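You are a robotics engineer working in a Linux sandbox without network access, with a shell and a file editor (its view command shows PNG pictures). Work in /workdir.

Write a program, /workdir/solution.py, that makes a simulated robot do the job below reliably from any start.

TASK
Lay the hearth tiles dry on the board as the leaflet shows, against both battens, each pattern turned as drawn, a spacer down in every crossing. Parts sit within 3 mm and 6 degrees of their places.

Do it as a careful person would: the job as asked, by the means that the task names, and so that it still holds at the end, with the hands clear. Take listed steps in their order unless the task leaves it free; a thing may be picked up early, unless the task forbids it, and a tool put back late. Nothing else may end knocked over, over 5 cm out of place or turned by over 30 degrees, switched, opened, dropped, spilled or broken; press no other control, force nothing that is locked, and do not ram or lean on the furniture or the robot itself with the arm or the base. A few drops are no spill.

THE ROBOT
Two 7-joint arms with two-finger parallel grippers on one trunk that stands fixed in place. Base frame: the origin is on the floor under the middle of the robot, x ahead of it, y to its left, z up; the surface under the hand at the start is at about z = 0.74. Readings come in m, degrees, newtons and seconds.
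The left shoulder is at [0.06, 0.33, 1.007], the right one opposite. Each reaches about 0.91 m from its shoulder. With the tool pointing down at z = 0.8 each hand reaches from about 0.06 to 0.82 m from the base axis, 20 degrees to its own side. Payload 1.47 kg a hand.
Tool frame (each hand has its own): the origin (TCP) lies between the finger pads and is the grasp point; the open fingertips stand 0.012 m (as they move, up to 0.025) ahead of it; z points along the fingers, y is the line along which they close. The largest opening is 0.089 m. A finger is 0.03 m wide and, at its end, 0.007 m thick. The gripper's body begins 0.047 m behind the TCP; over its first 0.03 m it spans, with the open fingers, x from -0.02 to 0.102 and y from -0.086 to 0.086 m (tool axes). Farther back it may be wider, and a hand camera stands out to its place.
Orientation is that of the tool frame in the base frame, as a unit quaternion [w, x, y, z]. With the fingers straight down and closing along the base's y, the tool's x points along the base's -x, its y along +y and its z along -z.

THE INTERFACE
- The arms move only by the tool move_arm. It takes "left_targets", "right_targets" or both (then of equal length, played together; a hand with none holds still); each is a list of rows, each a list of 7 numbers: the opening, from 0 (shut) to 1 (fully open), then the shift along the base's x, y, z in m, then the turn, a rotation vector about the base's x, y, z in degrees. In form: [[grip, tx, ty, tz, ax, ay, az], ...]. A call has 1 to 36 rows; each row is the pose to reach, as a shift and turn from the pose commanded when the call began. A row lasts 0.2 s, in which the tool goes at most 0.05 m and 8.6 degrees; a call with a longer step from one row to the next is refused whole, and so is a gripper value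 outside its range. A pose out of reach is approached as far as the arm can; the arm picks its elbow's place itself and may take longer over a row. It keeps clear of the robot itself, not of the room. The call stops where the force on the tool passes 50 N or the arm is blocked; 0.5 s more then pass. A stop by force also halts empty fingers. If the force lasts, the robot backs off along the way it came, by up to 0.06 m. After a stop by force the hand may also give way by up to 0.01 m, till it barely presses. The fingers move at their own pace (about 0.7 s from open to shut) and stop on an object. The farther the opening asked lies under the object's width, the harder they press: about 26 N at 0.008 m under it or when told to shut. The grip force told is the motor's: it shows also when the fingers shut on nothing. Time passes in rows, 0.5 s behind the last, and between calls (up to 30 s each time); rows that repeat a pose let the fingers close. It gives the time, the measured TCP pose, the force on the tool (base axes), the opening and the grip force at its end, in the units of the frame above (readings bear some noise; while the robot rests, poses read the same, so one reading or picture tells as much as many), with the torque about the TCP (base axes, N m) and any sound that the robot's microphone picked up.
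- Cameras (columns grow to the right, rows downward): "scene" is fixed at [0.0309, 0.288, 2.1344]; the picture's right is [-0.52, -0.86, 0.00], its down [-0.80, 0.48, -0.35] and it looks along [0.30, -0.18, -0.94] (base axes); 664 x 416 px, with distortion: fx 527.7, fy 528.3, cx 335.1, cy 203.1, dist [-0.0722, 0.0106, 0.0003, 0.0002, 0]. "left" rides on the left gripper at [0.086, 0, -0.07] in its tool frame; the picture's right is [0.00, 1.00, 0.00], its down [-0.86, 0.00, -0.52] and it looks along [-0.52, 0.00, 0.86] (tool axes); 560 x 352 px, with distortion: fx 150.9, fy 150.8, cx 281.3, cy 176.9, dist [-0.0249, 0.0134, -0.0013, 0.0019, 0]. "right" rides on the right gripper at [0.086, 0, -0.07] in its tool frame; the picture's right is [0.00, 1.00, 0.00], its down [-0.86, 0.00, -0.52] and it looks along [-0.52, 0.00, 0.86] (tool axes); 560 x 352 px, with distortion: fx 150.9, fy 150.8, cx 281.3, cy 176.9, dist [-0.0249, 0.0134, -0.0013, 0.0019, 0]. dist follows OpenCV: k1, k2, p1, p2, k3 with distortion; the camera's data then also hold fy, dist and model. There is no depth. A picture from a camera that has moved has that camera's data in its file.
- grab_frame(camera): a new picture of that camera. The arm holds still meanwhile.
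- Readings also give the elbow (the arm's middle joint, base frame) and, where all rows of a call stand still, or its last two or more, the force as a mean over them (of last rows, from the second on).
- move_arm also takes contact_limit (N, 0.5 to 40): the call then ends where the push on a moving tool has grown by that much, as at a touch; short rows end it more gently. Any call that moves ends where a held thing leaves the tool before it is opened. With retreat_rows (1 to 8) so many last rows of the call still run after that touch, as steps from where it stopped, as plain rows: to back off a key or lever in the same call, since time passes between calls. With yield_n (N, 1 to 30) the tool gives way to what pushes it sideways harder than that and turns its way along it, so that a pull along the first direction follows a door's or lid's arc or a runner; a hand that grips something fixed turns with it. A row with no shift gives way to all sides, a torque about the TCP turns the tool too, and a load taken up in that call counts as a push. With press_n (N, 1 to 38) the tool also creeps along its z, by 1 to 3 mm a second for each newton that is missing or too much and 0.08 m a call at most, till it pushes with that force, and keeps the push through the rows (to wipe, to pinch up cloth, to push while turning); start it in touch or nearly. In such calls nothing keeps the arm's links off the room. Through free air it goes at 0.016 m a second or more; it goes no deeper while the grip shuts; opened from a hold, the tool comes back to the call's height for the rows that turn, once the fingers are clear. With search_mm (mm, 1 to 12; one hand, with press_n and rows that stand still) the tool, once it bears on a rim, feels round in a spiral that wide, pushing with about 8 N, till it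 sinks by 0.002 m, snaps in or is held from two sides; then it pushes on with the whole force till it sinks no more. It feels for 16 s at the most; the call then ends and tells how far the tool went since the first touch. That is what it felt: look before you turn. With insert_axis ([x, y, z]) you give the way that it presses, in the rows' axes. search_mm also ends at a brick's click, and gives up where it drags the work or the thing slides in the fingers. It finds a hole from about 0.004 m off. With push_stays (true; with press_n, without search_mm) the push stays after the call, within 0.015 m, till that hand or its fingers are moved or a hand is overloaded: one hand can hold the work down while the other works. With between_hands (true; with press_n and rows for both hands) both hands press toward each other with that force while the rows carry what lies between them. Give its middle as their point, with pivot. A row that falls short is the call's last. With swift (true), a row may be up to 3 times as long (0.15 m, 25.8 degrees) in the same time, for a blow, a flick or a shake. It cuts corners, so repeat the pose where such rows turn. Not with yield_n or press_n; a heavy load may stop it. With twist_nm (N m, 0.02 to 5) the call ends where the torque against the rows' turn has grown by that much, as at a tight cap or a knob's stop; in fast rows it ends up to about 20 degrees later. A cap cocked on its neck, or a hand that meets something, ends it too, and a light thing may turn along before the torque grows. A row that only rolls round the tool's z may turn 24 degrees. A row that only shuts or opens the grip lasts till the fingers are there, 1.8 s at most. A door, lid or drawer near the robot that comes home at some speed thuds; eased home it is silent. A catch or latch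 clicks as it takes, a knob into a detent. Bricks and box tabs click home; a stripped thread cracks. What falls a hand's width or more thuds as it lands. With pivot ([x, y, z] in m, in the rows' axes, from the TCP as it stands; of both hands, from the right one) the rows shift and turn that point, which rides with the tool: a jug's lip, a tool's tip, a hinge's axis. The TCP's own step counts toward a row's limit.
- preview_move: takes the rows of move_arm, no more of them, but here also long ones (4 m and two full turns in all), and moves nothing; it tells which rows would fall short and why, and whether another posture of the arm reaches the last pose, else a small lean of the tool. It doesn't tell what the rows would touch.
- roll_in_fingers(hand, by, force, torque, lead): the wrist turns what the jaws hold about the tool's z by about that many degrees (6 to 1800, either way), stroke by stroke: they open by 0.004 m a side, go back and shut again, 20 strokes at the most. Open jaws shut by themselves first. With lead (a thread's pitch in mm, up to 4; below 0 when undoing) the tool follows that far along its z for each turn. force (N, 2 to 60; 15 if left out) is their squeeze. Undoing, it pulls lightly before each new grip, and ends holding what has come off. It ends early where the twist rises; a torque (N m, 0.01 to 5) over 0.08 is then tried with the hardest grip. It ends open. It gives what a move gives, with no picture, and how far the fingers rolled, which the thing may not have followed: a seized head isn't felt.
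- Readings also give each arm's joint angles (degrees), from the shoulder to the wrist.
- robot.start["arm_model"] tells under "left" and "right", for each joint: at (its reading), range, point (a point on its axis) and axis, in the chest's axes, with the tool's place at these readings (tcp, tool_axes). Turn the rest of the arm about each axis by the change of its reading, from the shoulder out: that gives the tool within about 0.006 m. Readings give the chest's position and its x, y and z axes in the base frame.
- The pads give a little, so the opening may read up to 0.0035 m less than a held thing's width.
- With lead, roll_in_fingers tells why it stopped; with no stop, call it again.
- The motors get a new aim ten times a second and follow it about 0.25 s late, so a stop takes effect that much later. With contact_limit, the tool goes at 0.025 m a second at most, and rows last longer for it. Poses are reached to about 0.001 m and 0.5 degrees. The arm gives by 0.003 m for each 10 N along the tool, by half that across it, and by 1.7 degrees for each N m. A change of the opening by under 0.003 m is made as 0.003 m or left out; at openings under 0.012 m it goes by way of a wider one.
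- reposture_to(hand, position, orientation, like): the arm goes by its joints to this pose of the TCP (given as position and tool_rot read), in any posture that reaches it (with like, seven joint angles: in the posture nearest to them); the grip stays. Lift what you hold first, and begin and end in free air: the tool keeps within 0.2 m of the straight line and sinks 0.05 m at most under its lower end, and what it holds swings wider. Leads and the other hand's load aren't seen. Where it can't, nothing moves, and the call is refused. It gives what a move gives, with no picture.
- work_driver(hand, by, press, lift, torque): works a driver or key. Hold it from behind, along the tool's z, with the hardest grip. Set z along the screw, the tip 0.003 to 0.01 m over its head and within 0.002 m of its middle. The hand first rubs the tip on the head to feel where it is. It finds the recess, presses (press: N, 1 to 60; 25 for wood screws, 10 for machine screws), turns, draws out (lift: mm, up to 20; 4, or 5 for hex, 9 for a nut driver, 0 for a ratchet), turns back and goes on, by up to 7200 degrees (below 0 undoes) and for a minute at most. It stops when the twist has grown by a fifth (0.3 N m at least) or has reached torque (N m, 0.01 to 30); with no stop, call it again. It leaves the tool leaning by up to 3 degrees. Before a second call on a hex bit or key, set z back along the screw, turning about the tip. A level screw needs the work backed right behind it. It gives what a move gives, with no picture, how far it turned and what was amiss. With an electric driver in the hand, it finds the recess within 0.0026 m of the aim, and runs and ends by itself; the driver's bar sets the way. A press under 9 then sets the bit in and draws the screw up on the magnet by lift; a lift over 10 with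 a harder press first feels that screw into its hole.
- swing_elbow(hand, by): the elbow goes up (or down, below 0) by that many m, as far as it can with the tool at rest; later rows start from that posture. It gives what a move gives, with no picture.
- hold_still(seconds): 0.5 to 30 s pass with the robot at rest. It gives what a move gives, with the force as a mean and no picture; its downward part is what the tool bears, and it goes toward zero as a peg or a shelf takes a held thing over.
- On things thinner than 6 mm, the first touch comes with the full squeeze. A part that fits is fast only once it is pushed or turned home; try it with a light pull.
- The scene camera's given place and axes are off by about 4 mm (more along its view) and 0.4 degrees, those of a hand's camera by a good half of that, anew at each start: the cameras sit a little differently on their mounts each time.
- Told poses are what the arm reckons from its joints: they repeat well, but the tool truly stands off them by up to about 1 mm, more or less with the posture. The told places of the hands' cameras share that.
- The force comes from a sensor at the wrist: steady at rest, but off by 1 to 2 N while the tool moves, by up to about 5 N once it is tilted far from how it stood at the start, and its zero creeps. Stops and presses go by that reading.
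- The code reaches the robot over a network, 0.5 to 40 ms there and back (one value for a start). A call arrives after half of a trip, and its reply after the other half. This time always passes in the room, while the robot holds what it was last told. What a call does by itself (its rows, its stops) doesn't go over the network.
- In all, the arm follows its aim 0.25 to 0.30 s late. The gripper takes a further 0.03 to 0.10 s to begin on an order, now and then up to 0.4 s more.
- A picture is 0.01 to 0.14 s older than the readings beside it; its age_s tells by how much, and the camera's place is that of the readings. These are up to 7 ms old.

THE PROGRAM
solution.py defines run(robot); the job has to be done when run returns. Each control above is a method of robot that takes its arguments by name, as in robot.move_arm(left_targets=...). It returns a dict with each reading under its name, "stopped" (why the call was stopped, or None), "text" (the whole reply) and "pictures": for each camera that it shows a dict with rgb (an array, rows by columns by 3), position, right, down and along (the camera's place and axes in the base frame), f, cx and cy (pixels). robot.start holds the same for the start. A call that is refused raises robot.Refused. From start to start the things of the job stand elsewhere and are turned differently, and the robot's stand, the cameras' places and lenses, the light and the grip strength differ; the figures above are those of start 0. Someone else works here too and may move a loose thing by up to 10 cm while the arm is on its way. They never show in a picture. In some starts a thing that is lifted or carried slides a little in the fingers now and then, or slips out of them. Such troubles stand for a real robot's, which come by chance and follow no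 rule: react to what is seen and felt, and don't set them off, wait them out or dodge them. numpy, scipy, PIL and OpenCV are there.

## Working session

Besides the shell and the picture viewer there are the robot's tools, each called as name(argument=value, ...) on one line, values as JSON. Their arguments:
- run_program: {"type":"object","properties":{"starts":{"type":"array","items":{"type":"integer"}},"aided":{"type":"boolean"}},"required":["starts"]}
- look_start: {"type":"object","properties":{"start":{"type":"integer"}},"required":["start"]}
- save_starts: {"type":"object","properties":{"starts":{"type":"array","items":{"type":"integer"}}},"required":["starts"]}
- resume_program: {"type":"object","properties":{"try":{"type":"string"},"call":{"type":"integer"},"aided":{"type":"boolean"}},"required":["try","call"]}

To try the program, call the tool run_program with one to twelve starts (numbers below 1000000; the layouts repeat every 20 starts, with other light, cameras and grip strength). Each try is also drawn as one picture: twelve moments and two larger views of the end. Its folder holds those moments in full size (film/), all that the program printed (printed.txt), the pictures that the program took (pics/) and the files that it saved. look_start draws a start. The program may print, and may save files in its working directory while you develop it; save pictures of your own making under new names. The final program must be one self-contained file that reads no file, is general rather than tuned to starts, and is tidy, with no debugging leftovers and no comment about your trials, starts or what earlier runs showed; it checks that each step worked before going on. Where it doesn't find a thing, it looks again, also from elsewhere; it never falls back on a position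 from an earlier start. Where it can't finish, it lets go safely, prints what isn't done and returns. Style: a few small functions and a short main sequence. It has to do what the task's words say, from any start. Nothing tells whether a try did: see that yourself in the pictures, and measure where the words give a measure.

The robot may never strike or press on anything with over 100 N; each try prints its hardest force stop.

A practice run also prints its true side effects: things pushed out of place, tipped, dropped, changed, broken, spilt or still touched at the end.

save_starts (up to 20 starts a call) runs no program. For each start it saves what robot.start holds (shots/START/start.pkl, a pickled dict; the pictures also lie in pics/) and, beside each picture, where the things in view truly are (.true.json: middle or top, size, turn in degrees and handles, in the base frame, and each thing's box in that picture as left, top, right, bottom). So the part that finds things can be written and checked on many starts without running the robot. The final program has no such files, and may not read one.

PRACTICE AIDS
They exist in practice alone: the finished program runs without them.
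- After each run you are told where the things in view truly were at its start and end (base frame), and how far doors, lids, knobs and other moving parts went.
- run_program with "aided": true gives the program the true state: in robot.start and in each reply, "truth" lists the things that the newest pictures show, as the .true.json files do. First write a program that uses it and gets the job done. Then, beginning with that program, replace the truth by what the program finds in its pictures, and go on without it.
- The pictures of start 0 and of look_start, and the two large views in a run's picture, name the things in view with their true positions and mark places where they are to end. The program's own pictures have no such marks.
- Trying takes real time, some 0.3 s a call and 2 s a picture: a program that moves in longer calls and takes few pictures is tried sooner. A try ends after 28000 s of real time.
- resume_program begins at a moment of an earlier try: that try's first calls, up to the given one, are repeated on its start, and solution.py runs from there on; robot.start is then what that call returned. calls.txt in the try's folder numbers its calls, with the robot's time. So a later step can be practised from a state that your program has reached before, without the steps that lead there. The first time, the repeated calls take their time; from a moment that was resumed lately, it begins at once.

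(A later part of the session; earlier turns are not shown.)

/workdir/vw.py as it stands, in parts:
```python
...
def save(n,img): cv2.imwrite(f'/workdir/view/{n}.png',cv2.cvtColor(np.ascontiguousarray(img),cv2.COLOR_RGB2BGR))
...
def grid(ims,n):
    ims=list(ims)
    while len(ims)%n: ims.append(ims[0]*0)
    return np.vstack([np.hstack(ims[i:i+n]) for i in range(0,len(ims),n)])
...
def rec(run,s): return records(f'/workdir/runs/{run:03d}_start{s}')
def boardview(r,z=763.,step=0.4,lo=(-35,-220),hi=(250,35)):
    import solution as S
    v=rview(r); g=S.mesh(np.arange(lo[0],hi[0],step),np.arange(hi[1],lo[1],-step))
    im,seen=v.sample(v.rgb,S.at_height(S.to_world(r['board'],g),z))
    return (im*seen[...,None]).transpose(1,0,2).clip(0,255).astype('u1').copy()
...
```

```bash
cd /workdir; sed -n 1,300p src/e_steps.py
```

```text
def locate(site, view, part):
    """A part on the board as a view shows it, if it lies near its pose and is turned much like it."""
    world, shape = compose(site.board, part.pose), KINDS[part.kind]
    if part.kind == 'strip':
        pose = measure(view, 'strip', world, SLAB, (15, 6), 8)[0]
        face = to_world(pose, mesh(*(np.arange(3 - half, half - 2, 2) for half in shape.half)))
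        tones, seen = view.sample(view.tones, at_height(face, SLAB + shape.height))
        found = [pose] if np.mean(seen & (tones[..., 2] < -0.4)) > 0.85 else []
        MISFIT[0] = np.mean(seen & (tones[..., 2] < -0.4))
    else:
        plan = Plan([view], world[:2] - 62, world[:2] + 62, part.base + shape.height, 0.6)
        joints = [side for side in range(0, 360, 90) if part.kind != 'spacer' and site.clearance(
            at_height(to_world(world, [heading(side) * 43]), SLAB + 3)) < 4]
        matches = detail_matches(plan, part.kind, world[2] + np.arange(-12, 12.1, 1.2), joints=joints)
        found = [pose for _, pose in matches if np.linalg.norm(pose[:2] - world[:2]) < 20]
        MISFIT[0] = matches[0][0] if matches else 1
    return part._replace(pose=relative(site.board, found[0])) if found else None


def inspect(site, hand, part, yaw):
    """Look closely at a part on the table; gives it as it lies now."""
    kind, shape = part.kind, KINDS[part.kind]
    for _ in range(3):
        view = site.look(hand, part.pose[:2], yaw, lead=max(0, shape.half[0] - 26), opening=grip_width(kind) + 10)
        plan = Plan([view], part.pose[:2] - 150, part.pose[:2] + 150, TABLE + shape.height, 1.5)
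        seen = min((other for other in find_parts(plan, [kind], 7.5)
                    if outside(BOARD_HALF, to_local(site.board, other.pose[:2]) - BOARD_MIDDLE) > 0),
                   default=None, key=lambda other: np.linalg.norm(other.pose[:2] - part.pose[:2]))
        site.forget(part)
        if seen is None:
            break
        pose, agreed = measure(view, kind, seen.pose, TABLE, 4, 8)
        record(site, view, 'inspect', kind, pose, pose)
        moved, part = np.linalg.norm(pose[:2] - part.pose[:2]), Part(kind, pose)
        if moved > 6 or agreed < 0.6: log('  inspect', kind, pose, moved, agreed)
        site.forget(part)
        site.loose.append(part)
        if moved < (4 if kind == 'spacer' else 12) and agreed > 0.5:
            return part
    site.blanks.append(part.pose[:2])
    site.lost = seen and part
    raise Trouble(f'no {kind} part lies where one was seen')


def look_for(site, kind, spot, yaw):
    """A stray part of a kind as three views of a spot show it to lie; None if they show none."""
    known = [part for part in site.parts() if part.kind == kind]
    aside, height = (110, 895) if kind == 'spacer' else (70, 940)
    views = [site.look(site.hand, spot, yaw, height, 25, 70, side * aside) for side in (-1, 1, 0)]
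    for view in views: record(site, view, 'stray', kind, spot, None)
    lies = spacer_lies(views, spot, known) if kind == 'spacer' else face_lies(views, kind, spot, site.blocks())
    log('  lies', [(round(float(m), 2), middle_of(p).round(0).tolist(), round(float(p.pose[2])), round(float(np.hypot(*p.tilt)))) for m, p in lies[:1]], true_near(spot, kind))
    return cheapest([(KINDS[kind].stray, None)] + [
        (misfit + 0.07 * site.letdowns(part), part) for misfit, part in lies
        if all(np.linalg.norm((middle_of(part) - middle_of(other))[:2]) > 12 for other in known)])[1]


def find_lost(site):
    """Look for the part that has strayed, where it was and then round about; gives it as it has come to lie."""
    hand, kind, spot = site.hand, site.lost.kind, site.lost.pose[:2]
    site.loose = [part for part in site.loose if part is not site.lost]
    site.lost, yaw = None, hand.stance[3]
    for spot in [spot, spot, *(spot + 80 * heading(way) for way in range(0, 360, 72))]:
        with suppress(Trouble):
            part = look_for(site, kind, spot, yaw)
            if part and np.linalg.norm(part.pose[:2] - spot) > 35:
                part = look_for(site, kind, part.pose[:2], yaw)
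            if part:
                upright = np.hypot(*part.tilt) < (10 if kind == 'spacer' else 1)
                site.lost = part._replace(tilt=(0.0, 0.0)) if upright else part
                site.loose.append(site.lost)
                return site.lost
        yaw = hand.stance[3] + 70 * np.sign(180 - hand.wrist(hand.stance)) * hand.side
    raise Trouble(f'the {kind} part is not to be seen where it was')


# ---------------------------------------------------------------- taking and putting down

Grip = namedtuple('Grip', 'kind quarter lean lands')


def grip_width(kind):
    return 2 * (KNOB if kind == 'spacer' else KINDS[kind].half)[1]


def grip_stance(grip, part, lift=0):
    """The stance for a grip on a part, or that much off it square to the part's face."""
    depth = 15.5 if grip.kind == 'spacer' else 3.5
    level = tips_at(np.zeros(2), depth + lift, part.pose[2] + grip.quarter, grip.lean, grip_width(grip.kind))
    turn = tilting(part.tilt)
    return stance_of(turn @ level[:3] + (*part.pose[:2], part.base), turn @ tool_axes(level))


def put_stance(site, grip):
    return grip_stance(grip, Part(grip.kind, compose(site.board, grip.lands), SEAT if grip.kind == 'spacer' else SLAB))


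def landing(kind, place, quarter):
    """Where a part is put down: short of its place, with room for the finger on the inner side."""
    if kind == 'spacer':
        return place
    closing = abs(heading(place[2] + quarter + 90)) > 0.5
    return place + np.r_[np.where(closing, 16, 8) * (1, -1), 0]


def finger_room(site, take, part):
    return site.clearance(finger_prints(take, grip_width(part.kind) + 10), part)


def take_cost(site, hand, take, part):
    return site.cost(hand, take) + np.interp(finger_room(site, take, part), (-5, 1, 4, 10), (40, 10, 2, 0))


def grips(site, hand, part, place):
    """(cost, grip) for each way of moving a part to a place."""
    kind = part.kind
    for quarter in range(0, 360, 180 if kind == 'strip' else 90):
        for lean in LEANS:
            take = grip_stance(Grip(kind, quarter, lean, None), part)
            cost = take_cost(site, hand, take, part)
            for twist in range(0, 360, KINDS[kind].symmetry):
                grip = Grip(kind, quarter, lean, landing(kind, place + (0, 0, twist), quarter))
                put = put_stance(site, grip)
                effort = np.linalg.norm(put[:2] - take[:2]) / 100 + abs(hand.wrist(put) - hand.wrist(take)) / 180
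                yield cost + site.cost(hand, put) + effort, grip


def cheapest(ways):
    return min(ways, key=lambda way: way[0])


def rolled(hand, kind):
    """Whether the hand holds a strip that lay on its side."""
    return kind == 'strip' and abs(hand.opening - KINDS[kind].height) < 1.5


def grasp(site, hand, part, take, above):
    """Come down from above and close the fingers on a part."""
    width, site.lost = grip_width(part.kind), part
    site.travel(hand, above, width + 10)
    if not hand.feel(take, step=3, contact_limit=5) and hand.position[2] > take[2] + 2.5:
        site.failed.append((hand.name, take))
        raise Trouble(f'the fingers met something beside the {part.kind} part')
    hand.set_fingers(max(0, width - 10))
    if abs(hand.opening - width) > 2.5 and not rolled(hand, part.kind):
        log('  grip', hand.opening)
        site.blanks.append(part.pose[:2])
        hand.set_fingers(hand.opening + 10 if hand.holds else width + 10)
        raise Trouble(f'the {part.kind} part is not in the grip')
    site.forget(part)
    site.taken = take


def drag(site, hand, part, shift):
    """Slide a part with the shut fingertips pressed on its middle."""
    def cost(spot):
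        room = site.clearance(finger_prints(raised(spot, 2), 0), part)
        return site.cost(hand, spot) + 4 * max(0, 5 - room) + abs(wrap(spot[3] - hand.stance[3])) / 180

    top = middle_of(part) + (0, 0, KINDS[part.kind].height / 2)
    spot = min((tips_at(top[:2], top[2], hand.stance[3] + by, lean, 0) for by in range(0, 360, 30) for lean in LEANS), key=cost)
    site.travel(hand, raised(spot, 25), 0)
    if not -8 < hand.touch(spot, 8) < 15:
        raise Trouble(f'the {part.kind} part is not to be felt')
    start = raised(hand.stance, -1.5)
    end = start + np.r_[shift * (1 + 0.4 / np.linalg.norm(shift)), 0, 0, 0, 0]
    hand.move(start, step=3)
    hand.feel(end, end, step=3, contact_limit=12)
    hand.move(raised(hand.stance, 12), step=6)
    log('  DRAG', hand.name, part.kind, shift, hand.stance[:2] - end[:2])


def make_room(site, hand, part, takes):
    """Slide a hemmed-in part to where the fingers get at it in one of these stances."""
    shape = KINDS[part.kind]
    rim = on_part(part, mesh(*(np.linspace(-half, half, 9) for half in shape.half)).reshape(-1, 2), shape.height / 2)
    prints = [finger_prints(take, grip_width(part.kind) + 10) for take in takes]

    def merit(shift):
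        way = np.concatenate([rim + share * shift for share in np.linspace(0.2, 1, 5)])
        room = min(8, max(site.clearance(points + shift, part) for points in prints))
        return room + 10 * min(0, site.clearance(way, part) - 1) - np.linalg.norm(shift) / 15

    shift = max((length * np.r_[heading(way), 0] for way in range(0, 360, 15) for length in (8, 16, 26, 40)), key=merit)
    site.lost = part
    drag(site, hand, part, shift[:2])
    site.forget(part)
    site.lost = part._replace(pose=part.pose + shift)


def stand_up(site, part):
    """Take a fallen spacer by its knob, from the side if need be, and stand it on a free spot of the table."""
    def put_cost(put):
        hull = at_height((put[:3] + HULL @ tool_axes(put).T)[:, :2], TABLE + 15)
        hull[:9, 2] = TABLE + 4
        crowding = 2 * max(0, 10 - site.clearance(hull, part))
        return site.cost(hand, put) + crowding + hull[:, 0].mean() / 100 + np.linalg.norm(put[:2] - take[:2]) / 100

    takes = [(raised(grip_stance(Grip('spacer', quarter, lean, None), part), 1.5), lean)
             for quarter in range(0, 360, 90) for lean in (20, 0, -20, -45, -70, -88)]
    _, hand, take, lean = cheapest((take_cost(site, hand, take, part), hand, take, lean) for hand in site.hands
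                                   for take, lean in takes if tool_axes(take)[2, 2] < -0.7)
    put = min((tips_at(spot, TABLE + 15.5, yaw, max(lean, -70), 12)
               for spot in site.spots for yaw in range(0, 360, 20)), key=put_cost)
    log('  STAND UP', hand.name, take, lean, finger_room(site, take, part), put, put_cost(put))
    grasp(site, hand, part, take, raised(take, 30))
    site.travel(hand, raised(put, 20), step=20)
    height = hand.touch(put, 6)
    log('  stood', height, hand.opening, hand.joints)
    hand.set_fingers(34)
    site.taken, site.lost, hand.tangled = None, Part('spacer', np.r_[hand.fingertips()[:2], 0]), True


def roll_back(site, grip):
    """Set a strip that lay on its side on a free spot of the table, and tip it over with one finger."""
    def put_cost(put):
        room = site.clearance(at_height(to_world(put[[0, 1, 3]], sweep), TABLE + 4))
        return site.cost(hand, put) + 5 * max(0, 5 - room) - back * heading(put[3] + 90) @ (middle - put[:2]) / 100

    hand, middle = site.hand, to_world(site.board, BOARD_MIDDLE)
    # It has rolled away from the board, so it is tipped back toward it.
    back = np.sign(tool_axes(site.taken)[:2, 1] @ (middle - site.taken[:2]))
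    sweep = mesh(range(-60, 61, 10), back * np.arange(-60, 91, 10)).reshape(-1, 2)
    put = min((tips_at(spot, TABLE + 3.5, yaw, grip.lean, 14) for spot in site.spots for yaw in range(0, 360, 20)), key=put_cost)
    carry(site, grip, raised(put, 20))
    height = hand.touch(put, 6)
    log('  ROLL', put, put_cost(put), height)
    hand.set_fingers(60)
    spot, way = hand.fingertips()[:2], back * heading(put[3] + 90)
    site.taken, site.lost = None, Part('strip', np.r_[spot + 20 * way, 0])
    hand.move(*(tips_at(spot + ahead * way, TABLE + 14, put[3], grip.lean, 60) for ahead in (-18, 50)), step=35)


def choose(site, kind, place):
    """The hand, part and grip for a place, after a close look: a part that has strayed, else the handiest."""
    parts = [find_lost(site)] if site.lost else [part for part in site.loose if part.kind == kind]
    if not parts:
        raise Trouble(f'no {kind} part is to be seen')
    cost, grip, hand, part = cheapest((*cheapest(grips(site, hand, part, place)), hand, part)
                                      for part in parts for hand in site.hands)
    if not site.lost:
        part = inspect(site, hand, part, part.pose[2] + grip.quarter)
        cost, grip = cheapest(grips(site, hand, part, place))
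    log('  choice', hand.name, cost, grip_stance(grip, part), finger_room(site, grip_stance(grip, part), part))
    return hand, part, grip


def pick(site, kind, place):
    """Pick up a part for a place, first setting it upright or making room if need be; gives the grip on it."""
    for attempt in range(4):
        hand, part, grip = choose(site, kind, place)
        take = grip_stance(grip, part)
        if kind == 'spacer' and any(part.tilt):
            stand_up(site, part)
        elif kind != 'spacer' and finger_room(site, take, part) < -1 and attempt < 2:
            make_room(site, hand, part, [grip_stance(Grip(kind, quarter, 0, None), part)
                                         for quarter in ((0,) if kind == 'strip' else (0, 90))])
        elif max(hand.strain(take), hand.strain(put_stance(site, grip))) > 60:
            raise Trouble(f'the {kind} part is out of reach')
        else:
            grasp(site, hand, part, take, grip_stance(grip, part, 32))
            if any(part.tilt):
                hand.feel(raised(take, 16), grip_stance(grip, part._replace(tilt=(0, 0)), 22), step=10)
            if not rolled(hand, kind):
                return grip
            roll_back(site, grip)
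    raise Trouble(f'the {kind} part does not stay upright')


def carry(site, grip, goal):
    """Take the part in the hand to goal, just clear of all that stands on the table and the board."""
    tallest = SEAT + 26 if any(part.kind == 'spacer' for part in site.laid) else TABLE + 26
    site.travel(site.hand, goal, height=grip_stance(grip, Part(grip.kind, np.zeros(3), tallest + 8))[2], step=20)
    if not site.hand.holds:
        raise Trouble(f'the {grip.kind} part slipped from the fingers')


def set_down(site, grip):
    """Carry the part in the hand to where it is to land, and let go of it there."""
    hand = site.hand
    carry(site, grip, raised(put_stance(site, grip), 20))
    view = hand.view()
    record(site, view, 'held', grip.kind, grip.lands, grip.lands)
    if site.board_in(view) is None:
        site.look_at_work(hand, grip.lands[:2], hand.stance[3])
        carry(site, grip, raised(put_stance(site, grip), 20))
    put = put_stance(site, grip)
    hand.feel(raised(put, 12), step=4, contact_limit=3)
    height = hand.touch(put, 5)
    if abs(height - 1) > 1.2: log('  down', height, hand.opening)
    if not (hand.holds and -5 < height < 10):
        raise Trouble(f'the {grip.kind} part did not come down on the board')
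    hand.set_fingers(grip_width(grip.kind) + 6)
    site.landed, site.taken, site.lost = Part(grip.kind, grip.lands, SLAB), None, None


def free_hand(site):
    """After trouble, return what the hand holds to where it was, or note where it let a part slip."""
```

```bash
cd /workdir; sed -n 301,600p src/e_steps.py; cat final.py build.sh
```

```text
    hand = site.hand
    if site.taken is not None:
        if hand.holds:
            site.travel(hand, raised(site.taken, 25), step=20)
            hand.touch(site.taken, 5)
            hand.set_fingers(grip_width(site.lost.kind) + 10)
        site.taken, site.lost = None, Part(site.lost.kind, np.r_[hand.fingertips()[:2], 0])


# ---------------------------------------------------------------- laying

INWARD = np.array([[-1.0, 0.0], [0.0, 1.0]])
PECKS = sorted(((x, y) for x in (0, 0.8, -0.8, 1.6, -1.6, 2.4, -2.4) for y in (0, 0.7, -0.7, 1.4, -1.4)),
               key=lambda shift: np.hypot(shift[0], 1.3 * shift[1]))[:25]


def push_stance(site, part, place, axis, short, flip, lean):
    """The stance in which the shut fingers' back has a part that far short of its place along an axis."""
    half, height = KINDS[part.kind][:2]
    point = part.pose[:2] - INWARD[1 - axis] * max(0, 21 - half[1 - axis])
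    point[axis] = place[axis]
    point -= INWARD[axis] * (half[axis] + PAD + short)
    return tips_at(to_world(site.board, point), SLAB + height - 6, site.board[2] + 90 * (1 - axis) + flip, lean, 0)


def look_at_part(site, hand, part, yaw=None):
    """A part on the board as it lies now, None if it is not there; seen at that yaw, else slantwise."""
    lead = max(0, KINDS[part.kind].half[0] - 26)
    slant = hand.stance[3] + wrap(site.board[2] + 45 - hand.stance[3], 90)
    looks = [(yaw, lead, 890), (slant, lead + 15, 920), (slant + 90, lead + 15, 920)]
    for yaw, lead, height in looks[yaw is None:]:
        view = site.look_at_work(hand, part.pose[:2], yaw, lead, 0, height)
        seen = locate(site, view, part)
        record(site, view, 'landed', part.kind, part.pose, None if seen is None else seen.pose)
        if seen:
            return seen
        log('  NOT SEEN', part.kind, MISFIT[0])
    return None


def see_landed(site, hand, yaw=None):
    """Bring the pose of the part that is being laid up to date."""
    part = site.landed
    site.landed = look_at_part(site, hand, part, yaw)
    if not site.landed:
        site.lost = part._replace(pose=compose(site.board, part.pose))
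        raise Trouble(f'the {part.kind} part is not where it was put down')
    return site.landed


def push(site, place, axis):
    """Push the landed part to its place along one of the board's axes."""
    ways = [(hand, flip, lean) for hand in site.hands for flip in (0, 180) for lean in LEANS]
    hand, *way = min(ways, key=lambda way: 3 * (way[0] is not site.hand) + site.cost(
        way[0], push_stance(site, site.landed, place, axis, 0, *way[1:])))
    part = see_landed(site, hand, push_stance(site, site.landed, place, axis, 0, *way)[3])
    half, turn = KINDS[part.kind].half, wrap(part.pose[2] - place[2], KINDS[part.kind].symmetry)
    short = INWARD[axis] @ (place - part.pose)[:2] + half[1 - axis] * abs(np.sin(np.radians(turn)))
    at_batten = abs(place[axis]) < half[axis] + 1
    start = push_stance(site, part, place, axis, max(short, 0) + 8, *way)
    site.travel(hand, raised(start, 18), 0)
    hand.move(start, step=3, contact_limit=5)
    free = hand.feel(push_stance(site, part, place, axis, -0.6 * at_batten, *way), step=1.5, contact_limit=4)
    hand.move(start, raised(start, 20))
    if not free or way[1] or abs(turn) > 3: log('  push', hand.name, axis, *way, 'from', short, turn, MISFIT[0], '' if free else 'STOPPED')
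    part.pose[axis], part.pose[2] = place[axis], part.pose[2] - turn


def misplaced(part, place):
    """The shift that would bring a part to its place, and how far it is turned from it."""
    shift = (place - part.pose)[:2]
    if part.kind == 'strip':  # it butts against its neighbours, so it can only fall short
        shift = np.maximum(INWARD @ shift, 0) @ INWARD
    return shift, abs(wrap(part.pose[2] - place[2], KINDS[part.kind].symmetry))


def slide_on_board(site, part, shift):
    drag(site, site.hand, part._replace(pose=compose(site.board, part.pose)), turned(shift, site.board[2]))


def lay_tile(site, kind, place):
    """Put a tile or strip down near its place and push it home, toward one batten, then the other."""
    if not site.landed:
        set_down(site, pick(site, kind, place))
    axes = (0, 1)
    for leeway in (1.8, 2.0, 2.2, 2.6):
        for axis in axes:
            push(site, place, axis)
        part = see_landed(site, site.hand)
        shift, turn = misplaced(part, place)
        log('  LAID', (place - part.pose)[:2], turn, MISFIT[0], true_error(site, kind, place))
        if turn < 3.5 and np.linalg.norm(shift) < leeway:
            site.laid.append(part._replace(pose=place))
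            site.landed = None
            return
        axes = (0, 1) if turn >= 3.5 or kind == 'strip' else ()
        if not axes:
            slide_on_board(site, part, shift)
    raise Trouble(f'the {kind} part does not go home')


def find_crossing(site, hand, place, yaw):
    """The pose of the crossing of the joints at a spacer's place."""
    view = site.look_at_work(hand, place[:2], yaw, height=900)
    record(site, view, 'crossing', 'spacer', place, place)
    world = compose(site.board, place)
    plan = Plan([view], world[:2] - 36, world[:2] + 36, SLAB + 11, 0.3)
    plan.tones = detail(plan.tones, plan.step)
    for misfit, crossing in plan.matches(lambda points: draw_crossing(points, plan.step), 30, world[2:], 3, 0.6):
        if np.linalg.norm(crossing[:2] - world[:2]) < 5:
            log('  crossing', turned((crossing - world)[:2], -site.board[2]), misfit)
            return crossing
    return None


def insert(site, grip):
    """Try the spacer in the hand at and around its crossing, and let go of it if it sinks in."""
    hand = site.hand
    carry(site, grip, raised(put_stance(site, grip), 35))
    crossing = find_crossing(site, hand, grip.lands, hand.stance[3])
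    if crossing is None:
        return False
    seat = grip_stance(grip, Part('spacer', crossing, SEAT))
    carry(site, grip, raised(seat, 18))
    record(site, hand.view(), 'held', 'spacer', grip.lands, grip.lands)
    for shift in PECKS:
        put = seat + np.r_[turned(shift, seat[3]), 0, 0, 0, 0]
        hand.move(np.r_[hand.stance[:2], put[2] + 15, put[3:]], raised(put, 13), step=5)
        height = hand.touch(put, 3)
        if shift == (0, 0) or height < 8: log('  insert', PECKS.index(shift), shift, height)
        if not hand.holds or height < -3:
            raise Trouble('the spacer has slid in the fingers')
        if height < 6:
            hand.set_fingers(22)
            site.taken, site.lost = None, None
            return True
    return False


def handiest(site, part):
    """The hand that gets at a laid part best."""
    spot = to_world(site.board, part.pose[:2])
    return min(site.hands, key=lambda hand: 2 * (hand is not site.hand) + site.cost(
        hand, tips_at(spot, SLAB + 11, 90 * hand.side, 0, 0)))


def open_crossing(site, place):
    """Slide back those of the four tiles at a crossing that reach into its joints."""
    for part in site.laid:
        away = np.sign((part.pose - place)[:2])
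        seen = np.linalg.norm((part.pose - place)[:2]) < 45 and look_at_part(site, handiest(site, part), part)
        if seen:
            shift = away * np.maximum(0, away * (part.pose - seen.pose)[:2] + 0.3)
            log('  OPEN', part.kind, shift, true_error(site, part.kind, part.pose))
            if np.linalg.norm(shift) > 0.7:
                slide_on_board(site, seen, shift)


def set_spacer(site, kind, place):
    """Put a spacer into its crossing, see that it stands there, and feel that it is right down."""
    if not site.landed:
        if not insert(site, pick(site, kind, place)):
            free_hand(site)
            open_crossing(site, place)
            raise Trouble('the spacer does not go into its crossing')
        site.landed = Part(kind, place, SEAT)
    hand = site.hand
    yaw = hand.stance[3]
    part = see_landed(site, hand, yaw)
    knob = min((tips_at(to_world(site.board, part.pose[:2]), SEAT + 26, yaw, lean, 0) for lean in LEANS),
               key=lambda knob: site.cost(hand, knob))
    site.travel(hand, raised(knob, 15), 0)
    height = hand.touch(knob, 4)
    log('  SEATED', *misplaced(part, place), MISFIT[0], height)
    site.landed = None
    if abs(height) > 2.5 or np.linalg.norm(misplaced(part, place)[0]) > 4:
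        site.lost = part._replace(pose=compose(site.board, part.pose))
        raise Trouble('the spacer is not down in its crossing')
    site.laid.append(part._replace(pose=place))


def true_up(site, part):
    """Look at a laid part and slide it back if it has shifted; tells whether it lies as it should."""
    hand = handiest(site, part)
    for leeway in (1.9, 2.2, 2.8):
        seen = look_at_part(site, hand, part)
        if seen is None:
            return False
        shift, turn = misplaced(seen, part.pose)
        log('  CHECK', part.kind, (part.pose - seen.pose)[:2], turn, MISFIT[0], true_error(site, part.kind, part.pose))
        if part.kind == 'spacer':
            return np.linalg.norm(shift) < 4
        if np.linalg.norm(shift) < leeway:
            return turn < 6
        slide_on_board(site, seen, shift)
    return False


# ---------------------------------------------------------------- the job

def leaflet():
    """The leaflet's parts with their places on the board, in its order."""
    pitch = 52 + JOINT
    rows = [[('corner', 0), ('red', 0), ('red', 0), ('corner', -90)],
            [('star', 0), ('blue', 0), ('blue', 180), ('star', 0)],
            [('corner', 90), ('red', 0), ('red', 0), ('corner', 180)]]
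    for r, row in enumerate(rows):
        for c, (kind, yaw) in enumerate(row):
            yield kind, np.array([26 + pitch * c, -26 - pitch * r, yaw])
        for c in range(1, 4) if r else ():
            yield 'spacer', np.array([pitch * c - JOINT / 2, JOINT / 2 - pitch * r, 0])
    length, width = 2 * np.array(KINDS['strip'].half)
    for c in range(2):
        yield 'strip', np.array([length / 2 + (length + 1.5) * c, JOINT - 3 * pitch - width / 2 - 0.2, 0])


def persist(step, tries, mend=lambda: None):
    """Do a step, and after trouble mend things and do it anew."""
    for tries_left in reversed(range(tries)):
        try:
            if tries_left < tries - 1:
                mend()
            return step()
        except Trouble as trouble:
            log('TROUBLE', trouble)
            if not tries_left:
                raise


def regroup(site):
    """Free the hand, and look over the table unless it is known about where the part is."""
    free_hand(site)
    if not site.lost and not site.landed:
        site.survey()


def get_ready(site):
    for hand in site.hands:
        hand.unfold()
    persist(site.survey, 3)
    for hand in site.hands[::-1]:
        persist(lambda: site.gauge_height(hand), 3)
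        persist(lambda: site.gauge_camera(hand), 3, site.survey)
    persist(site.survey, 3)
    site.spots = [part.pose[:2] for part in site.loose]


def lay_all(site):
    for kind, place in list(leaflet())[len(site.laid):]:
        log(kind, place)
        step = set_spacer if kind == 'spacer' else lay_tile
        persist(lambda: step(site, kind, place), 10, lambda: regroup(site))


def check_all(site):
    for part in site.laid:
        if not persist(lambda: true_up(site, part), 3):
            print(f'Not done: the {part.kind} part at {part.pose[:2].round()} on the board is out of true.')


def stand_down(site):
    free_hand(site)
    debug_end(site)
    site.draw_back()


def run(robot):
    site = Site(robot)
    try:
        get_ready(site)
        lay_all(site)
        check_all(site)
    except Trouble as trouble:
        left = [kind for kind, _ in leaflet()][len(site.laid):]
        print(f'Stopped, as {trouble}. Not done: {", ".join(left + ["the last check"])}.')
    try:
        persist(lambda: stand_down(site), 3)
    except Trouble as trouble:
        print(f'The hands are not drawn back, as {trouble}.')
"""Concatenate the sources without the debugging lines."""
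import re
out=[]
for f in 'a_head b_vision c_hand d_job e_steps'.split():
    for l in open(f'src/{f}.py').read().split('\n')[:-1]:
        s=l.strip()
        if re.match(r'(log\(|record\(|MISFIT|debug_|if .*: log\(|for view in views: record)',s): continue
        out.append(l)
s='\n'.join(out)+'\n'
assert not re.search(r'\blog\(\'|record\(|MISFIT|debug|true_error|true_near',s)
open('solution.py','w').write(s)
cat src/a_head.py src/b_vision.py src/c_hand.py src/d_job.py src/e_steps.py src/z_debug.py $1 > solution.py
```

```bash
cd /workdir; cat src/z_debug.py; cat vw.py; ls runs/036_start39; ls runs/036_start39/film; grep -v "choice\|crossing \[" runs/036_start39/log.txt | sed -n '20,75p' | cut -c1-220; tail -25 runs/036_start39/log.txt
```

```text
np.set_printoptions(precision=2, suppress=True, linewidth=200)
COUNT = [0]
def log(*a):
    print(f'[{COUNT[0]}]', *[f'{x:.2f}' if isinstance(x, (float, np.floating)) else x for x in a], file=open('log.txt', 'a'))
MISFIT = [0]; SLIPPED = [False]
def debug_survey(site, plan, tall):
    img = np.clip(128 + plan.tones[..., [0, 2, 1]] * [200, 110, -200], 0, 255).astype('u1')
    img[tall] //= 2
    img = np.ascontiguousarray(img)
    for part in site.loose:
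        pts = (to_world(part.pose, np.array(KINDS[part.kind].half) * [[1, 1], [1, -1], [-1, -1], [-1, 1]]) - FIELD[0]) / plan.step
        cv2.polylines(img, [pts[:, ::-1].astype('i4')], True, (255, 255, 0))
    cv2.imwrite(f'survey{COUNT[0]}.png', img[::-1, ::-1, ::-1])
    log('survey', site.board, {k: sum(p.kind == k for p in site.loose) for k in KINDS})
def debug_end(site):
    for y in (-50, 50):
        record(site, site.look(site.hand, to_world(site.board, BOARD_MIDDLE + (0, y)), site.board[2] + 90, 930), 'end', None, None, None)
def debug_view(hand, label):
    hand.view(); log('  pic', label)
RECORDS = []; LAST = [None]
def record(site, view, label, kind, pose, place):
    import pickle
    h = site.hand
    pic = {k: v for k, v in view.picture.items()}; pic['rgb'] = cv2.imencode('.png', pic['rgb'])[1]
    RECORDS.append(dict(call=COUNT[0], label=label, kind=kind, pose=None if pose is None else np.array(pose), place=None if place is None else np.array(place), board=site.board.copy(), mount=h.mount.copy(), rise=h.rise, hand=h.name,
        stance=h.stance, position=h.position.copy(), opening=h.opening, hands={k.name: (k.mount, k.rise, k.board) for k in site.hands}, vacant=list(site.spots), picture=pic, truth=LAST[0], laid=[tuple(p) for p in site.laid], loose=[tuple(p) for p in site.loose]))
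KEY = {'red': 'plain', 'corner': 'black and', 'spacer': 'spacer', 'blue': 'blue', 'star': 'star', 'strip': 'strip'}
def true_near(spot, kind):
    T = [t for t in LAST[0] or [] if KEY[kind] in t['name'] and np.linalg.norm(np.array(t['centre'][:2]) * 1000 - spot) < 60]
    return [([round(1000 * c) for c in t['centre']], t['yaw'], t.get('tilt')) for t in T]
def true_error(site, kind, place):
    T = LAST[0] or []
    B = [t for t in T if 'board' in t['name']]
    if not B: return ''
    mid = np.array(B[0]['centre'][:2]) * 1000
    E = [place[:2] - (turned(np.array(t['centre'][:2]) * 1000 - mid, -site.board[2]) + BOARD_MIDDLE) for t in T if t is not B[0]]
    e = min(E, key=np.linalg.norm, default=np.array([99, 99]))
    return f'true {e.round(1)}' if np.linalg.norm(e) < 20 else ''
def dump():
    import pickle
    for i in range(0, len(RECORDS), 80): pickle.dump(RECORDS[i:i + 80], open(f'records{i:04d}.pkl', 'wb'))
class Spy:
    def __init__(s, robot): s.r = robot; s.start = robot.start; s.Refused = robot.Refused
    def __getattr__(s, name):
        f = getattr(s.r, name)
        def g(**kw):
            COUNT[0] += 1
            r = f(**kw)
            if name == 'grab_frame': LAST[0] = r.get('truth')
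            if r.get('stopped') and not kw.get('contact_limit'): log('STOP', r['stopped'][:110])
            if r.get('stopped') and 'changed by as much' not in str(r['stopped']) and kw.get('contact_limit'): log('STOP', r['stopped'])
            if r.get('stopped') and 'left the tool' in str(r['stopped']): SLIPPED[0] = True
            if 'sound' in r['text'] or 'heard' in r['text']: log('SOUND', [l for l in r['text'].split('\n') if 'sound' in l or 'heard' in l])
            return r
        return g
_run = run
def run(robot):
    try:
        _run(Spy(robot))
    finally:
        dump()

DROPS = False
import pickle, cv2, numpy as np, sys
def load(s): return pickle.load(open(f'/workdir/shots/{s}/start.pkl','rb'))
def save(n,img): cv2.imwrite(f'/workdir/view/{n}.png',cv2.cvtColor(np.ascontiguousarray(img),cv2.COLOR_RGB2BGR))
import json
def truth(s):
    th={}
    for c in ['scene','left','right']:
        for t in json.load(open(f'/workdir/shots/{s}/pics/000_{c}.true.json'))['things']:
            th[(t['name'],tuple(t['centre']))]=t
    return list(th.values())
import glob, os
def runpics(d):
    out=[]
    for f in sorted(glob.glob(f'{d}/pics/*.png'),key=lambda f:int(os.path.basename(f).split('_')[0])):
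        if os.path.basename(f).startswith('000'): continue
        p=json.load(open(f[:-4]+'.json')); p['rgb']=cv2.cvtColor(cv2.imread(f),cv2.COLOR_BGR2RGB); p['file']=f; p['cam']=f[:-4].split('_')[-1]
        for k in ('position','right','down','along','dist'): p[k]=np.array(p[k],float)
        out.append(p)
    return out
def dataset(s):
    d=[x for x in sorted(glob.glob(f'/workdir/runs/*_start{s}')) if os.path.exists(x+'/log.json')][0]
    L=json.load(open(d+'/log.json')); P=runpics(d)
    for p,(h,l) in zip(P,L['log']): p['label']=l
    return P,L['truth']
def grid(ims,n):
    ims=list(ims)
    while len(ims)%n: ims.append(ims[0]*0)
    return np.vstack([np.hstack(ims[i:i+n]) for i in range(0,len(ims),n)])
def records(run):
    d=glob.glob(f'/workdir/runs/{run:03d}_*') if isinstance(run,int) else [run]
    R=[r for f in sorted(glob.glob(d[0]+'/records*.pkl')) for r in pickle.load(open(f,'rb'))]
    for r in R:
        if r['picture']['rgb'].ndim<3: r['picture']['rgb']=cv2.imdecode(r['picture']['rgb'],1)
    return R
def rview(r):
    import solution as S
    return S.View(r['picture'],r['mount'],r['rise'])
def up(im,k=2): return cv2.resize(im,None,fx=k,fy=k,interpolation=cv2.INTER_CUBIC)
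def rec(run,s): return records(f'/workdir/runs/{run:03d}_start{s}')
def boardview(r,z=763.,step=0.4,lo=(-35,-220),hi=(250,35)):
    import solution as S
    v=rview(r); g=S.mesh(np.arange(lo[0],hi[0],step),np.arange(hi[1],lo[1],-step))
    im,seen=v.sample(v.rgb,S.at_height(S.to_world(r['board'],g),z))
    return (im*seen[...,None]).transpose(1,0,2).clip(0,255).astype('u1').copy()
def rsite(r):
    import solution as S
    site=S.Site.__new__(S.Site); site.hand=type("H",(),dict(board=r["board"],name=r["hand"]))(); site.laid=[S.Part(*p) for p in r['laid']]; site.loose=[S.Part(*p) for p in r.get('loose',[])]; site.landed=None
    return site
calls.txt
film
film.png
log.txt
pics
printed.txt
records0000.pkl
records0080.pkl
solution.py
survey11.png
survey78.png
00_0s.png
01_59s.png
02_98s.png
03_175s.png
04_282s.png
05_400s.png
06_619s.png
07_808s.png
08_996s.png
09_1227s.png
10_1436s.png
11_1722s.png
[184]   board right [ 0.13  1.55 -0.3 ] 0.98 47
[184]   LAID [0.8 0.2] 0.00 0.19 
[184] star [ 26.  -81.3   0. ]
[214]   UNFOLD left [137.1, 41.3, -160.6, 146.2, 13.5, 73.8, -152.0]
[218]   LAID [ 0.2 -1.6] 0.00 0.10 
[218] blue [ 81.3 -81.3   0. ]
[245]   LAID [0.8 0.2] 0.00 0.25 
[245] blue [136.6 -81.3 180. ]
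[269]   board left [-0.   -0.05 -0.08] 0.78 36
[275]   LAID [-0.4 -1. ] 0.00 0.20 
[275] star [191.9 -81.3   0. ]
[284]   board right [1.69 0.53 0.05] 0.91 45
[303]   LAID [-0.4 -0.4] 0.00 0.12 
[303] spacer [ 53.65 -53.65   0.  ]
[316]   insert 0 (0, 0) 9.30
[320]   insert 2 (-0.8, 0) 0.00
[326]   SEATED [ 0.4 -0.4] 6.00 0.47 -0.60
[326] spacer [108.95 -53.65   0.  ]
[340]   insert 0 (0, 0) 9.70
[394]   OPEN red [-0.5  0.5] 
[399]   DRAG left red [0.5 0.5] [-0.34 -0.25]
[401]   OPEN red [1.9 0.5] 
[406]   DRAG left red [ 0.5 -1.9] [-0.02  0.48]
[408]   OPEN blue [-0.  -0.1] 
[410]   OPEN blue [ 0.7 -1.3] 
[415]   DRAG left blue [-1.3 -0.7] [ 0.21 -0.01]
[415] TROUBLE the spacer does not go into its crossing
[422]   lies [(0.09, [302.0, 54.0, 752.0], 56, 1)] []
[432]   insert 0 (0, 0) 8.00
[434]   insert 1 (0.8, 0) 7.80
[436]   insert 2 (-0.8, 0) 7.90
[438]   insert 3 (0, 0.7) 7.90
[440]   insert 4 (0, -0.7) 7.80
[442]   insert 5 (0.8, 0.7) 7.80
[444]   insert 6 (0.8, -0.7) 7.90
[446]   insert 7 (-0.8, 0.7) 7.80
[448]   insert 8 (-0.8, -0.7) 7.90
[450]   insert 9 (1.6, 0) 7.90
[452]   insert 10 (-1.6, 0) 7.80
[454]   insert 11 (0, 1.4) 7.80
[456]   insert 12 (0, -1.4) 7.50
[458]   insert 13 (1.6, 0.7) 7.90
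[460]   insert 14 (1.6, -0.7) 7.90
[462]   insert 15 (-1.6, 0.7) 7.80
[464]   insert 16 (-1.6, -0.7) 7.90
[466]   insert 17 (0.8, 1.4) 7.80
[468]   insert 18 (0.8, -1.4) 7.80
[470]   insert 19 (-0.8, 1.4) 7.80
[472]   insert 20 (-0.8, -1.4) 7.70
[474]   insert 21 (2.4, 0) 7.80
[476]   insert 22 (-2.4, 0) 7.90
[478]   insert 23 (1.6, 1.4) 7.90
[480]   insert 24 (1.6, -1.4) 7.70
[486]   OPEN red [-0.5  0.5] 
[491]   DRAG left red [0.5 0.5] [-0.47  0.03]
[493]   OPEN red [1.9 0.5] 
[788]   down -0.27 18.10
[792]   board right [ 0.04 -2.25  0.17] 1.00 60
[798]   board right [-0.01  1.56 -0.17] 1.00 36
[804]   LAID [ 0.91 -1.4 ] 0.03 1.00 
[805]   UNFOLD right [-127.2, 67.2, 133.1, 142.5, -42.3, 94.1, -93.8]
[808]   CHECK corner [0.4 0.2] 0.00 0.27 
[811]   CHECK red [-0.2  0.2] 0.00 0.49 
[814]   CHECK red [0.4 0.2] 0.00 0.49 
[817]   CHECK corner [-0.2  0.2] 0.00 0.27 
[820]   CHECK star [-0.2 -1. ] 0.00 0.22 
[822]   CHECK blue [ 0.4 -0.4] 0.00 0.38 
[825]   CHECK blue [ 0.4 -0.4] 1.20 0.42 
[828]   CHECK star [-0.2 -0.4] 0.00 0.19 
[831]   CHECK spacer [-0.8 -0.4] 0.00 0.39 
[834]   CHECK spacer [-0.8  0.2] 6.00 0.43 
[837]   CHECK spacer [-0.8  0.2] 0.00 0.41 
[840]   CHECK corner [-0.2 -1.6] 0.00 0.33 
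[842]   CHECK red [-0.2 -1.6] 0.00 0.57 
[844]   CHECK red [ 0.4 -1. ] 1.20 0.53 
[847]   CHECK corner [ 1.  -1.6] 0.00 0.30 
[850]   CHECK spacer [-0.8 -0.4] 6.00 0.38 
[852]   CHECK spacer [-0.8  0.2] 7.20 0.39 
[855]   CHECK spacer [-0.2 -0.4] 0.00 0.35 
[858]   CHECK strip [-0.79 -2.7 ] 0.11 1.00 
[860]   CHECK strip [-0.14 -1.62] 0.00 1.00 
```

View /workdir/runs/036_start39/film.png

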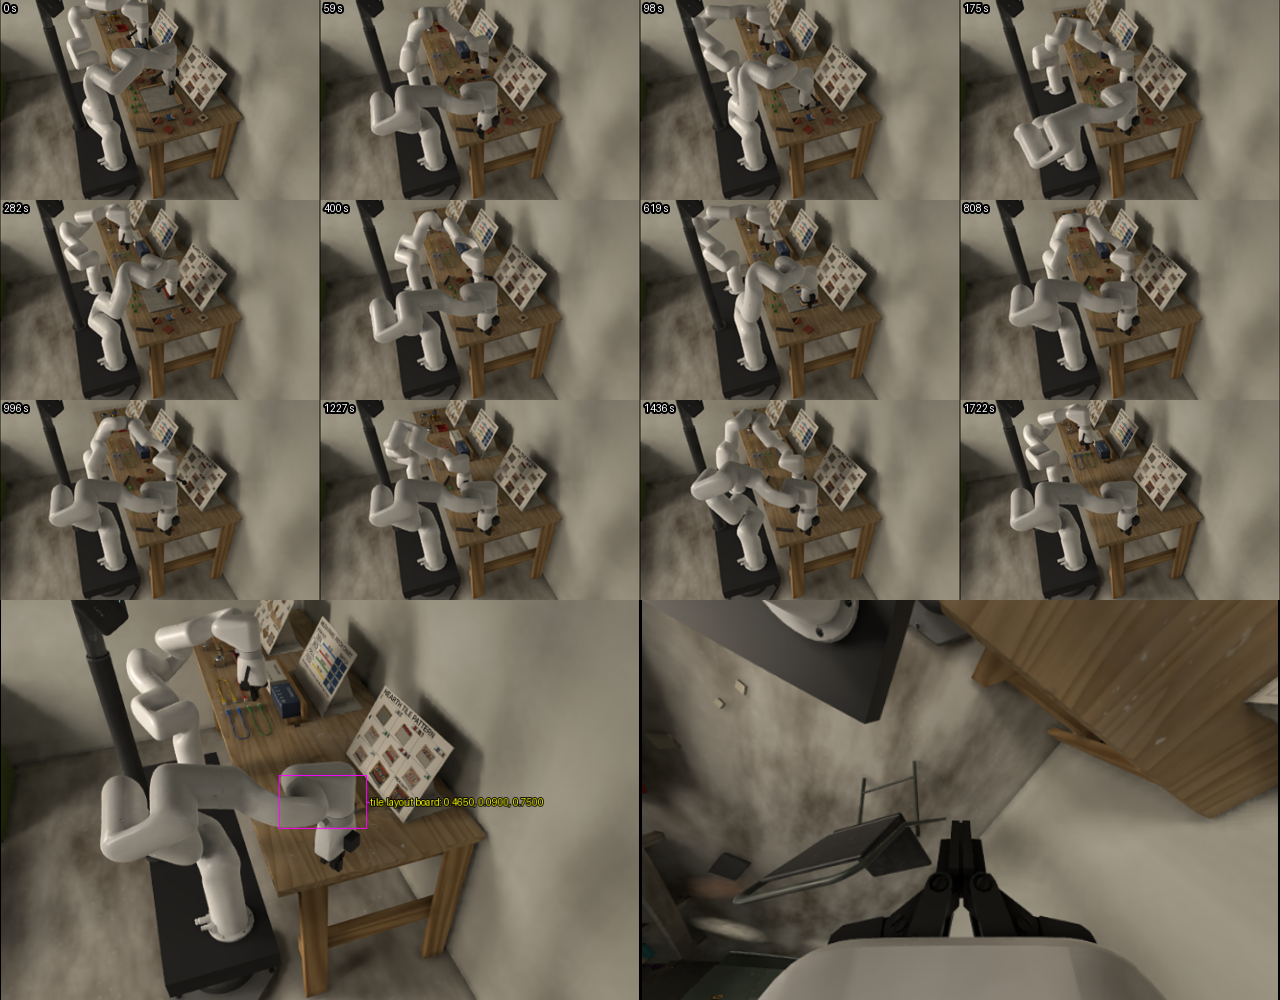

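```bash
cd /workdir; ls runs/036_start39/pics | grep png | wc -l; ls runs/036_start39/pics | grep png | sort -n | tail -8; ls runs/036_start39/pics | grep png | sort -n | head -50 | tr '\n' ' '; cat > t26.py <<'EOF'
import sys
from vw import *
ims=[]
run=int(sys.argv[1])
for s in sys.argv[2:]:
    R=rec(run,int(s))
    E=[r for r in R if r['label']=='end']
    a,b=[boardview(r,step=0.6) for r in E]
    ims+= [a,b]
save('x',grid(ims,4))
EOF
python t26.py 36 21 22 36 39
```

```text
171
910_left.png
913_left.png
915_left.png
918_left.png
921_left.png
923_left.png
926_left.png
929_left.png
000_left.png 000_right.png 000_scene.png 005_right.png 007_right.png 011_left.png 013_left.png 016_left.png 018_left.png 023_left.png 026_left.png 029_left.png 031_left.png 034_left.png 036_left.png 038_left.png 041_left.png 043_left.png 047_right.png 050_right.png 055_right.png 057_right.png 060_right.png 062_right.png 065_right.png 067_right.png 069_right.png 072_right.png 074_right.png 078_right.png 080_right.png 083_right.png 085_right.png 088_left.png 091_left.png 093_left.png 095_left.png 098_left.png 105_left.png 112_left.png 120_left.png 127_left.png 129_left.png 135_left.png 142_left.png 149_left.png 156_left.png 161_right.png 168_right.png 174_right.png 
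```

View /workdir/view/x.png

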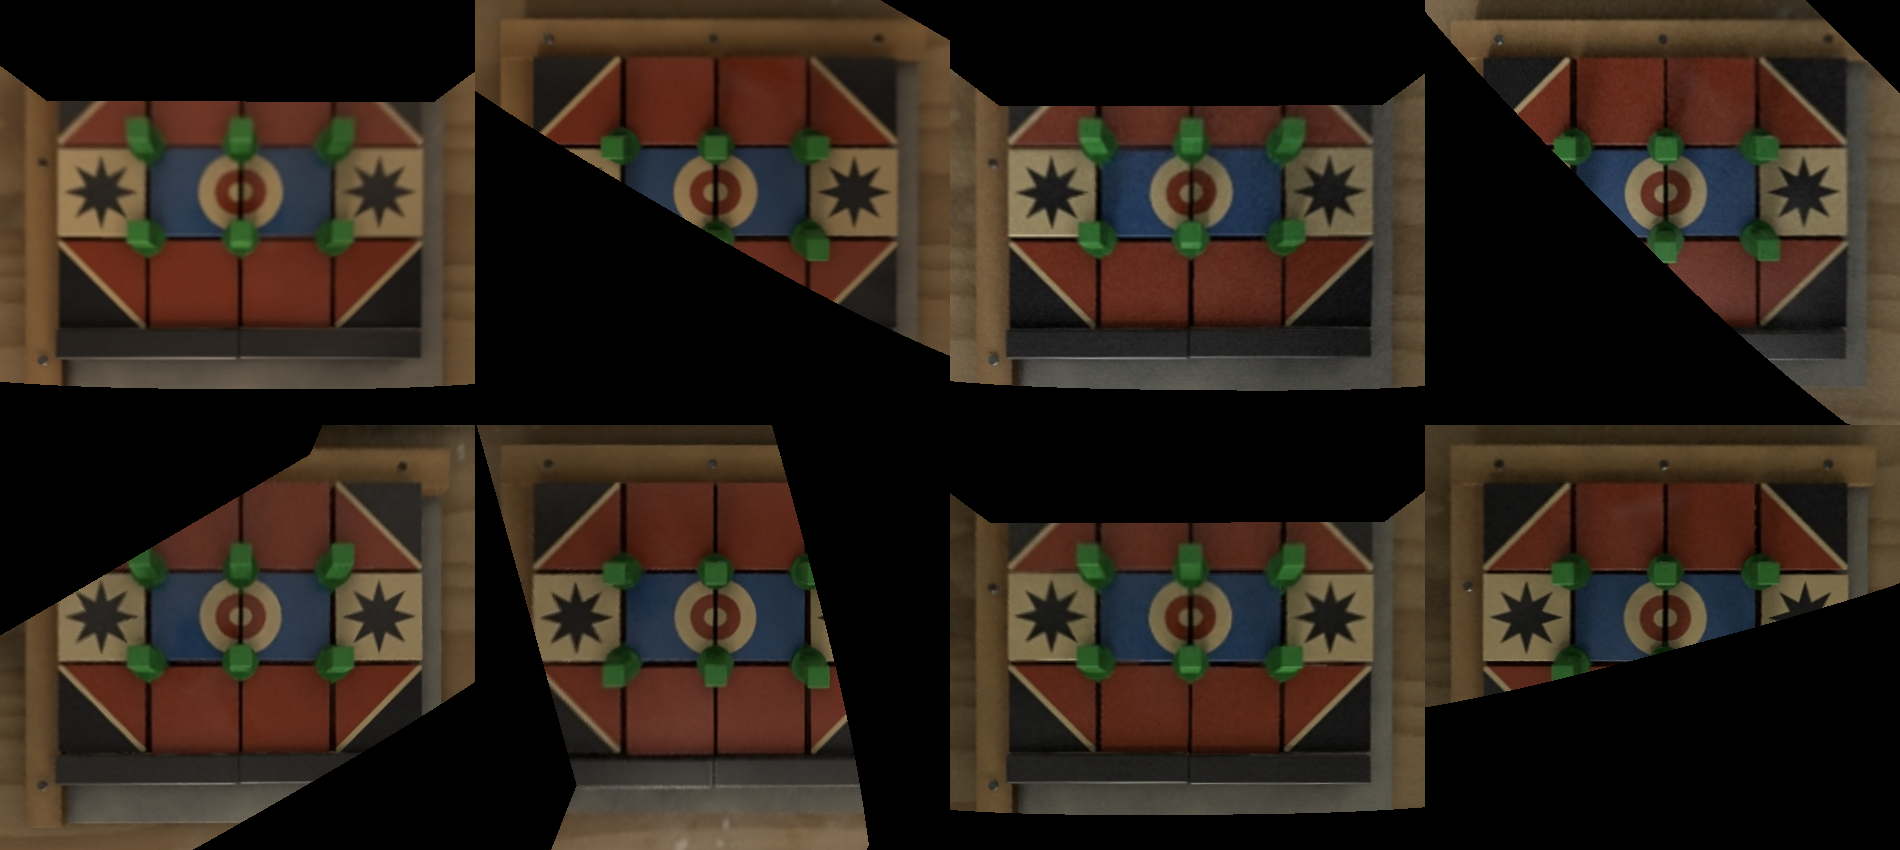

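```bash
cd /workdir; cat > t27.py <<'EOF'
import sys
from vw import *
import solution as S
run,s=int(sys.argv[1]),int(sys.argv[2])
R=rec(run,s)
ims=[]
for r in R:
    if r['label']=='crossing':
        p=r['place']
        im=boardview(r,step=0.15,lo=(p[0]-22,p[1]-22),hi=(p[0]+22,p[1]+22))[:290,:290].copy()
        cv2.putText(im,f"{r['call']} {r['hand']}",(3,14),0,0.5,(255,255,255))
        ims.append(im)
save('x',grid(ims,5))
EOF
python t27.py 36 39; grep "crossing \[\|insert 0\|SEATED\|choice" runs/036_start39/log.txt | sed -n '9,60p' | cut -c1-150
```

```text
[306]   choice left 2.08 [310.14 190.05 781.   -81.71  -0.    -0.  ] 16.36
[312]   crossing [0. 0.] 0.18
[316]   insert 0 (0, 0) 9.30
[326]   SEATED [ 0.4 -0.4] 6.00 0.47 -0.60
[330]   choice left 2.50 [301.34  54.22 781.   148.54  -0.    -0.  ] 8.87
[336]   crossing [-0.6 -0.6] 0.22
[340]   insert 0 (0, 0) 9.70
[422]   choice left 2.45 [302.27  54.37 779.96 146.18  -0.    -0.  ] 9.01
[428]   crossing [-0.3 -0.3] 0.15
[432]   insert 0 (0, 0) 8.00
[514]   choice left 2.56 [302.57  54.54 780.02 145.37  -0.    -0.  ] 8.68
[520]   crossing [-0.3  0.3] 0.12
[524]   insert 0 (0, 0) 8.80
[538]   SEATED [ 1. -1.] 6.00 0.56 -0.50
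[541]   choice left 2.46 [263.25   3.32 781.    60.21  -0.    -0.  ] 10.92
[547]   crossing [-0.6  0. ] 0.12
[551]   insert 0 (0, 0) 9.30
[564]   SEATED [-0.2  0.2] 0.00 0.52 -0.50
[567]   choice left 2.87 [ 489.07  407.97  766.8  -105.08   -0.     -0.  ] 16.80
[593]   choice left 2.16 [382.27 319.43 766.8  126.84  -0.    -0.  ] 16.80
[626]   choice right 3.15 [ 412.45 -213.08  766.8   -63.6    -0.     -0.  ] 16.80
[652]   choice right 1.63 [ 370.31 -120.13  766.8    90.46   -0.     -0.  ] 16.80
[679]   choice left 1.79 [290.54 125.76 781.   128.39  -0.    -0.  ] 36.15
[685]   crossing [0.  0.6] 0.11
[689]   insert 0 (0, 0) 9.80
[703]   SEATED [-0.2 -1. ] 1.20 0.50 -0.60
[706]   choice left 2.21 [254.99  53.65 781.    19.24  -0.    -0.  ] 48.15
[713]   crossing [-0.3 -0.3] 0.21
[717]   insert 0 (0, 0) 0.50
[723]   SEATED [-0.2 -0.4] 6.00 0.42 -0.80
[726]   choice left 3.35 [289.42 245.38 781.    31.47  -0.    -0.  ] 33.21
[732]   crossing [-0.  -0.6] 0.10
[736]   insert 0 (0, 0) 9.40
[748]   SEATED [0.4 0.2] 6.00 0.39 -0.60
[752]   choice left 3.76 [291.76 351.06 768.67  58.2   -0.    -0.  ] 12.15
[781]   choice right 2.58 [ 277.88 -169.04  768.67  -27.97   -0.     -0.  ] 12.15
```

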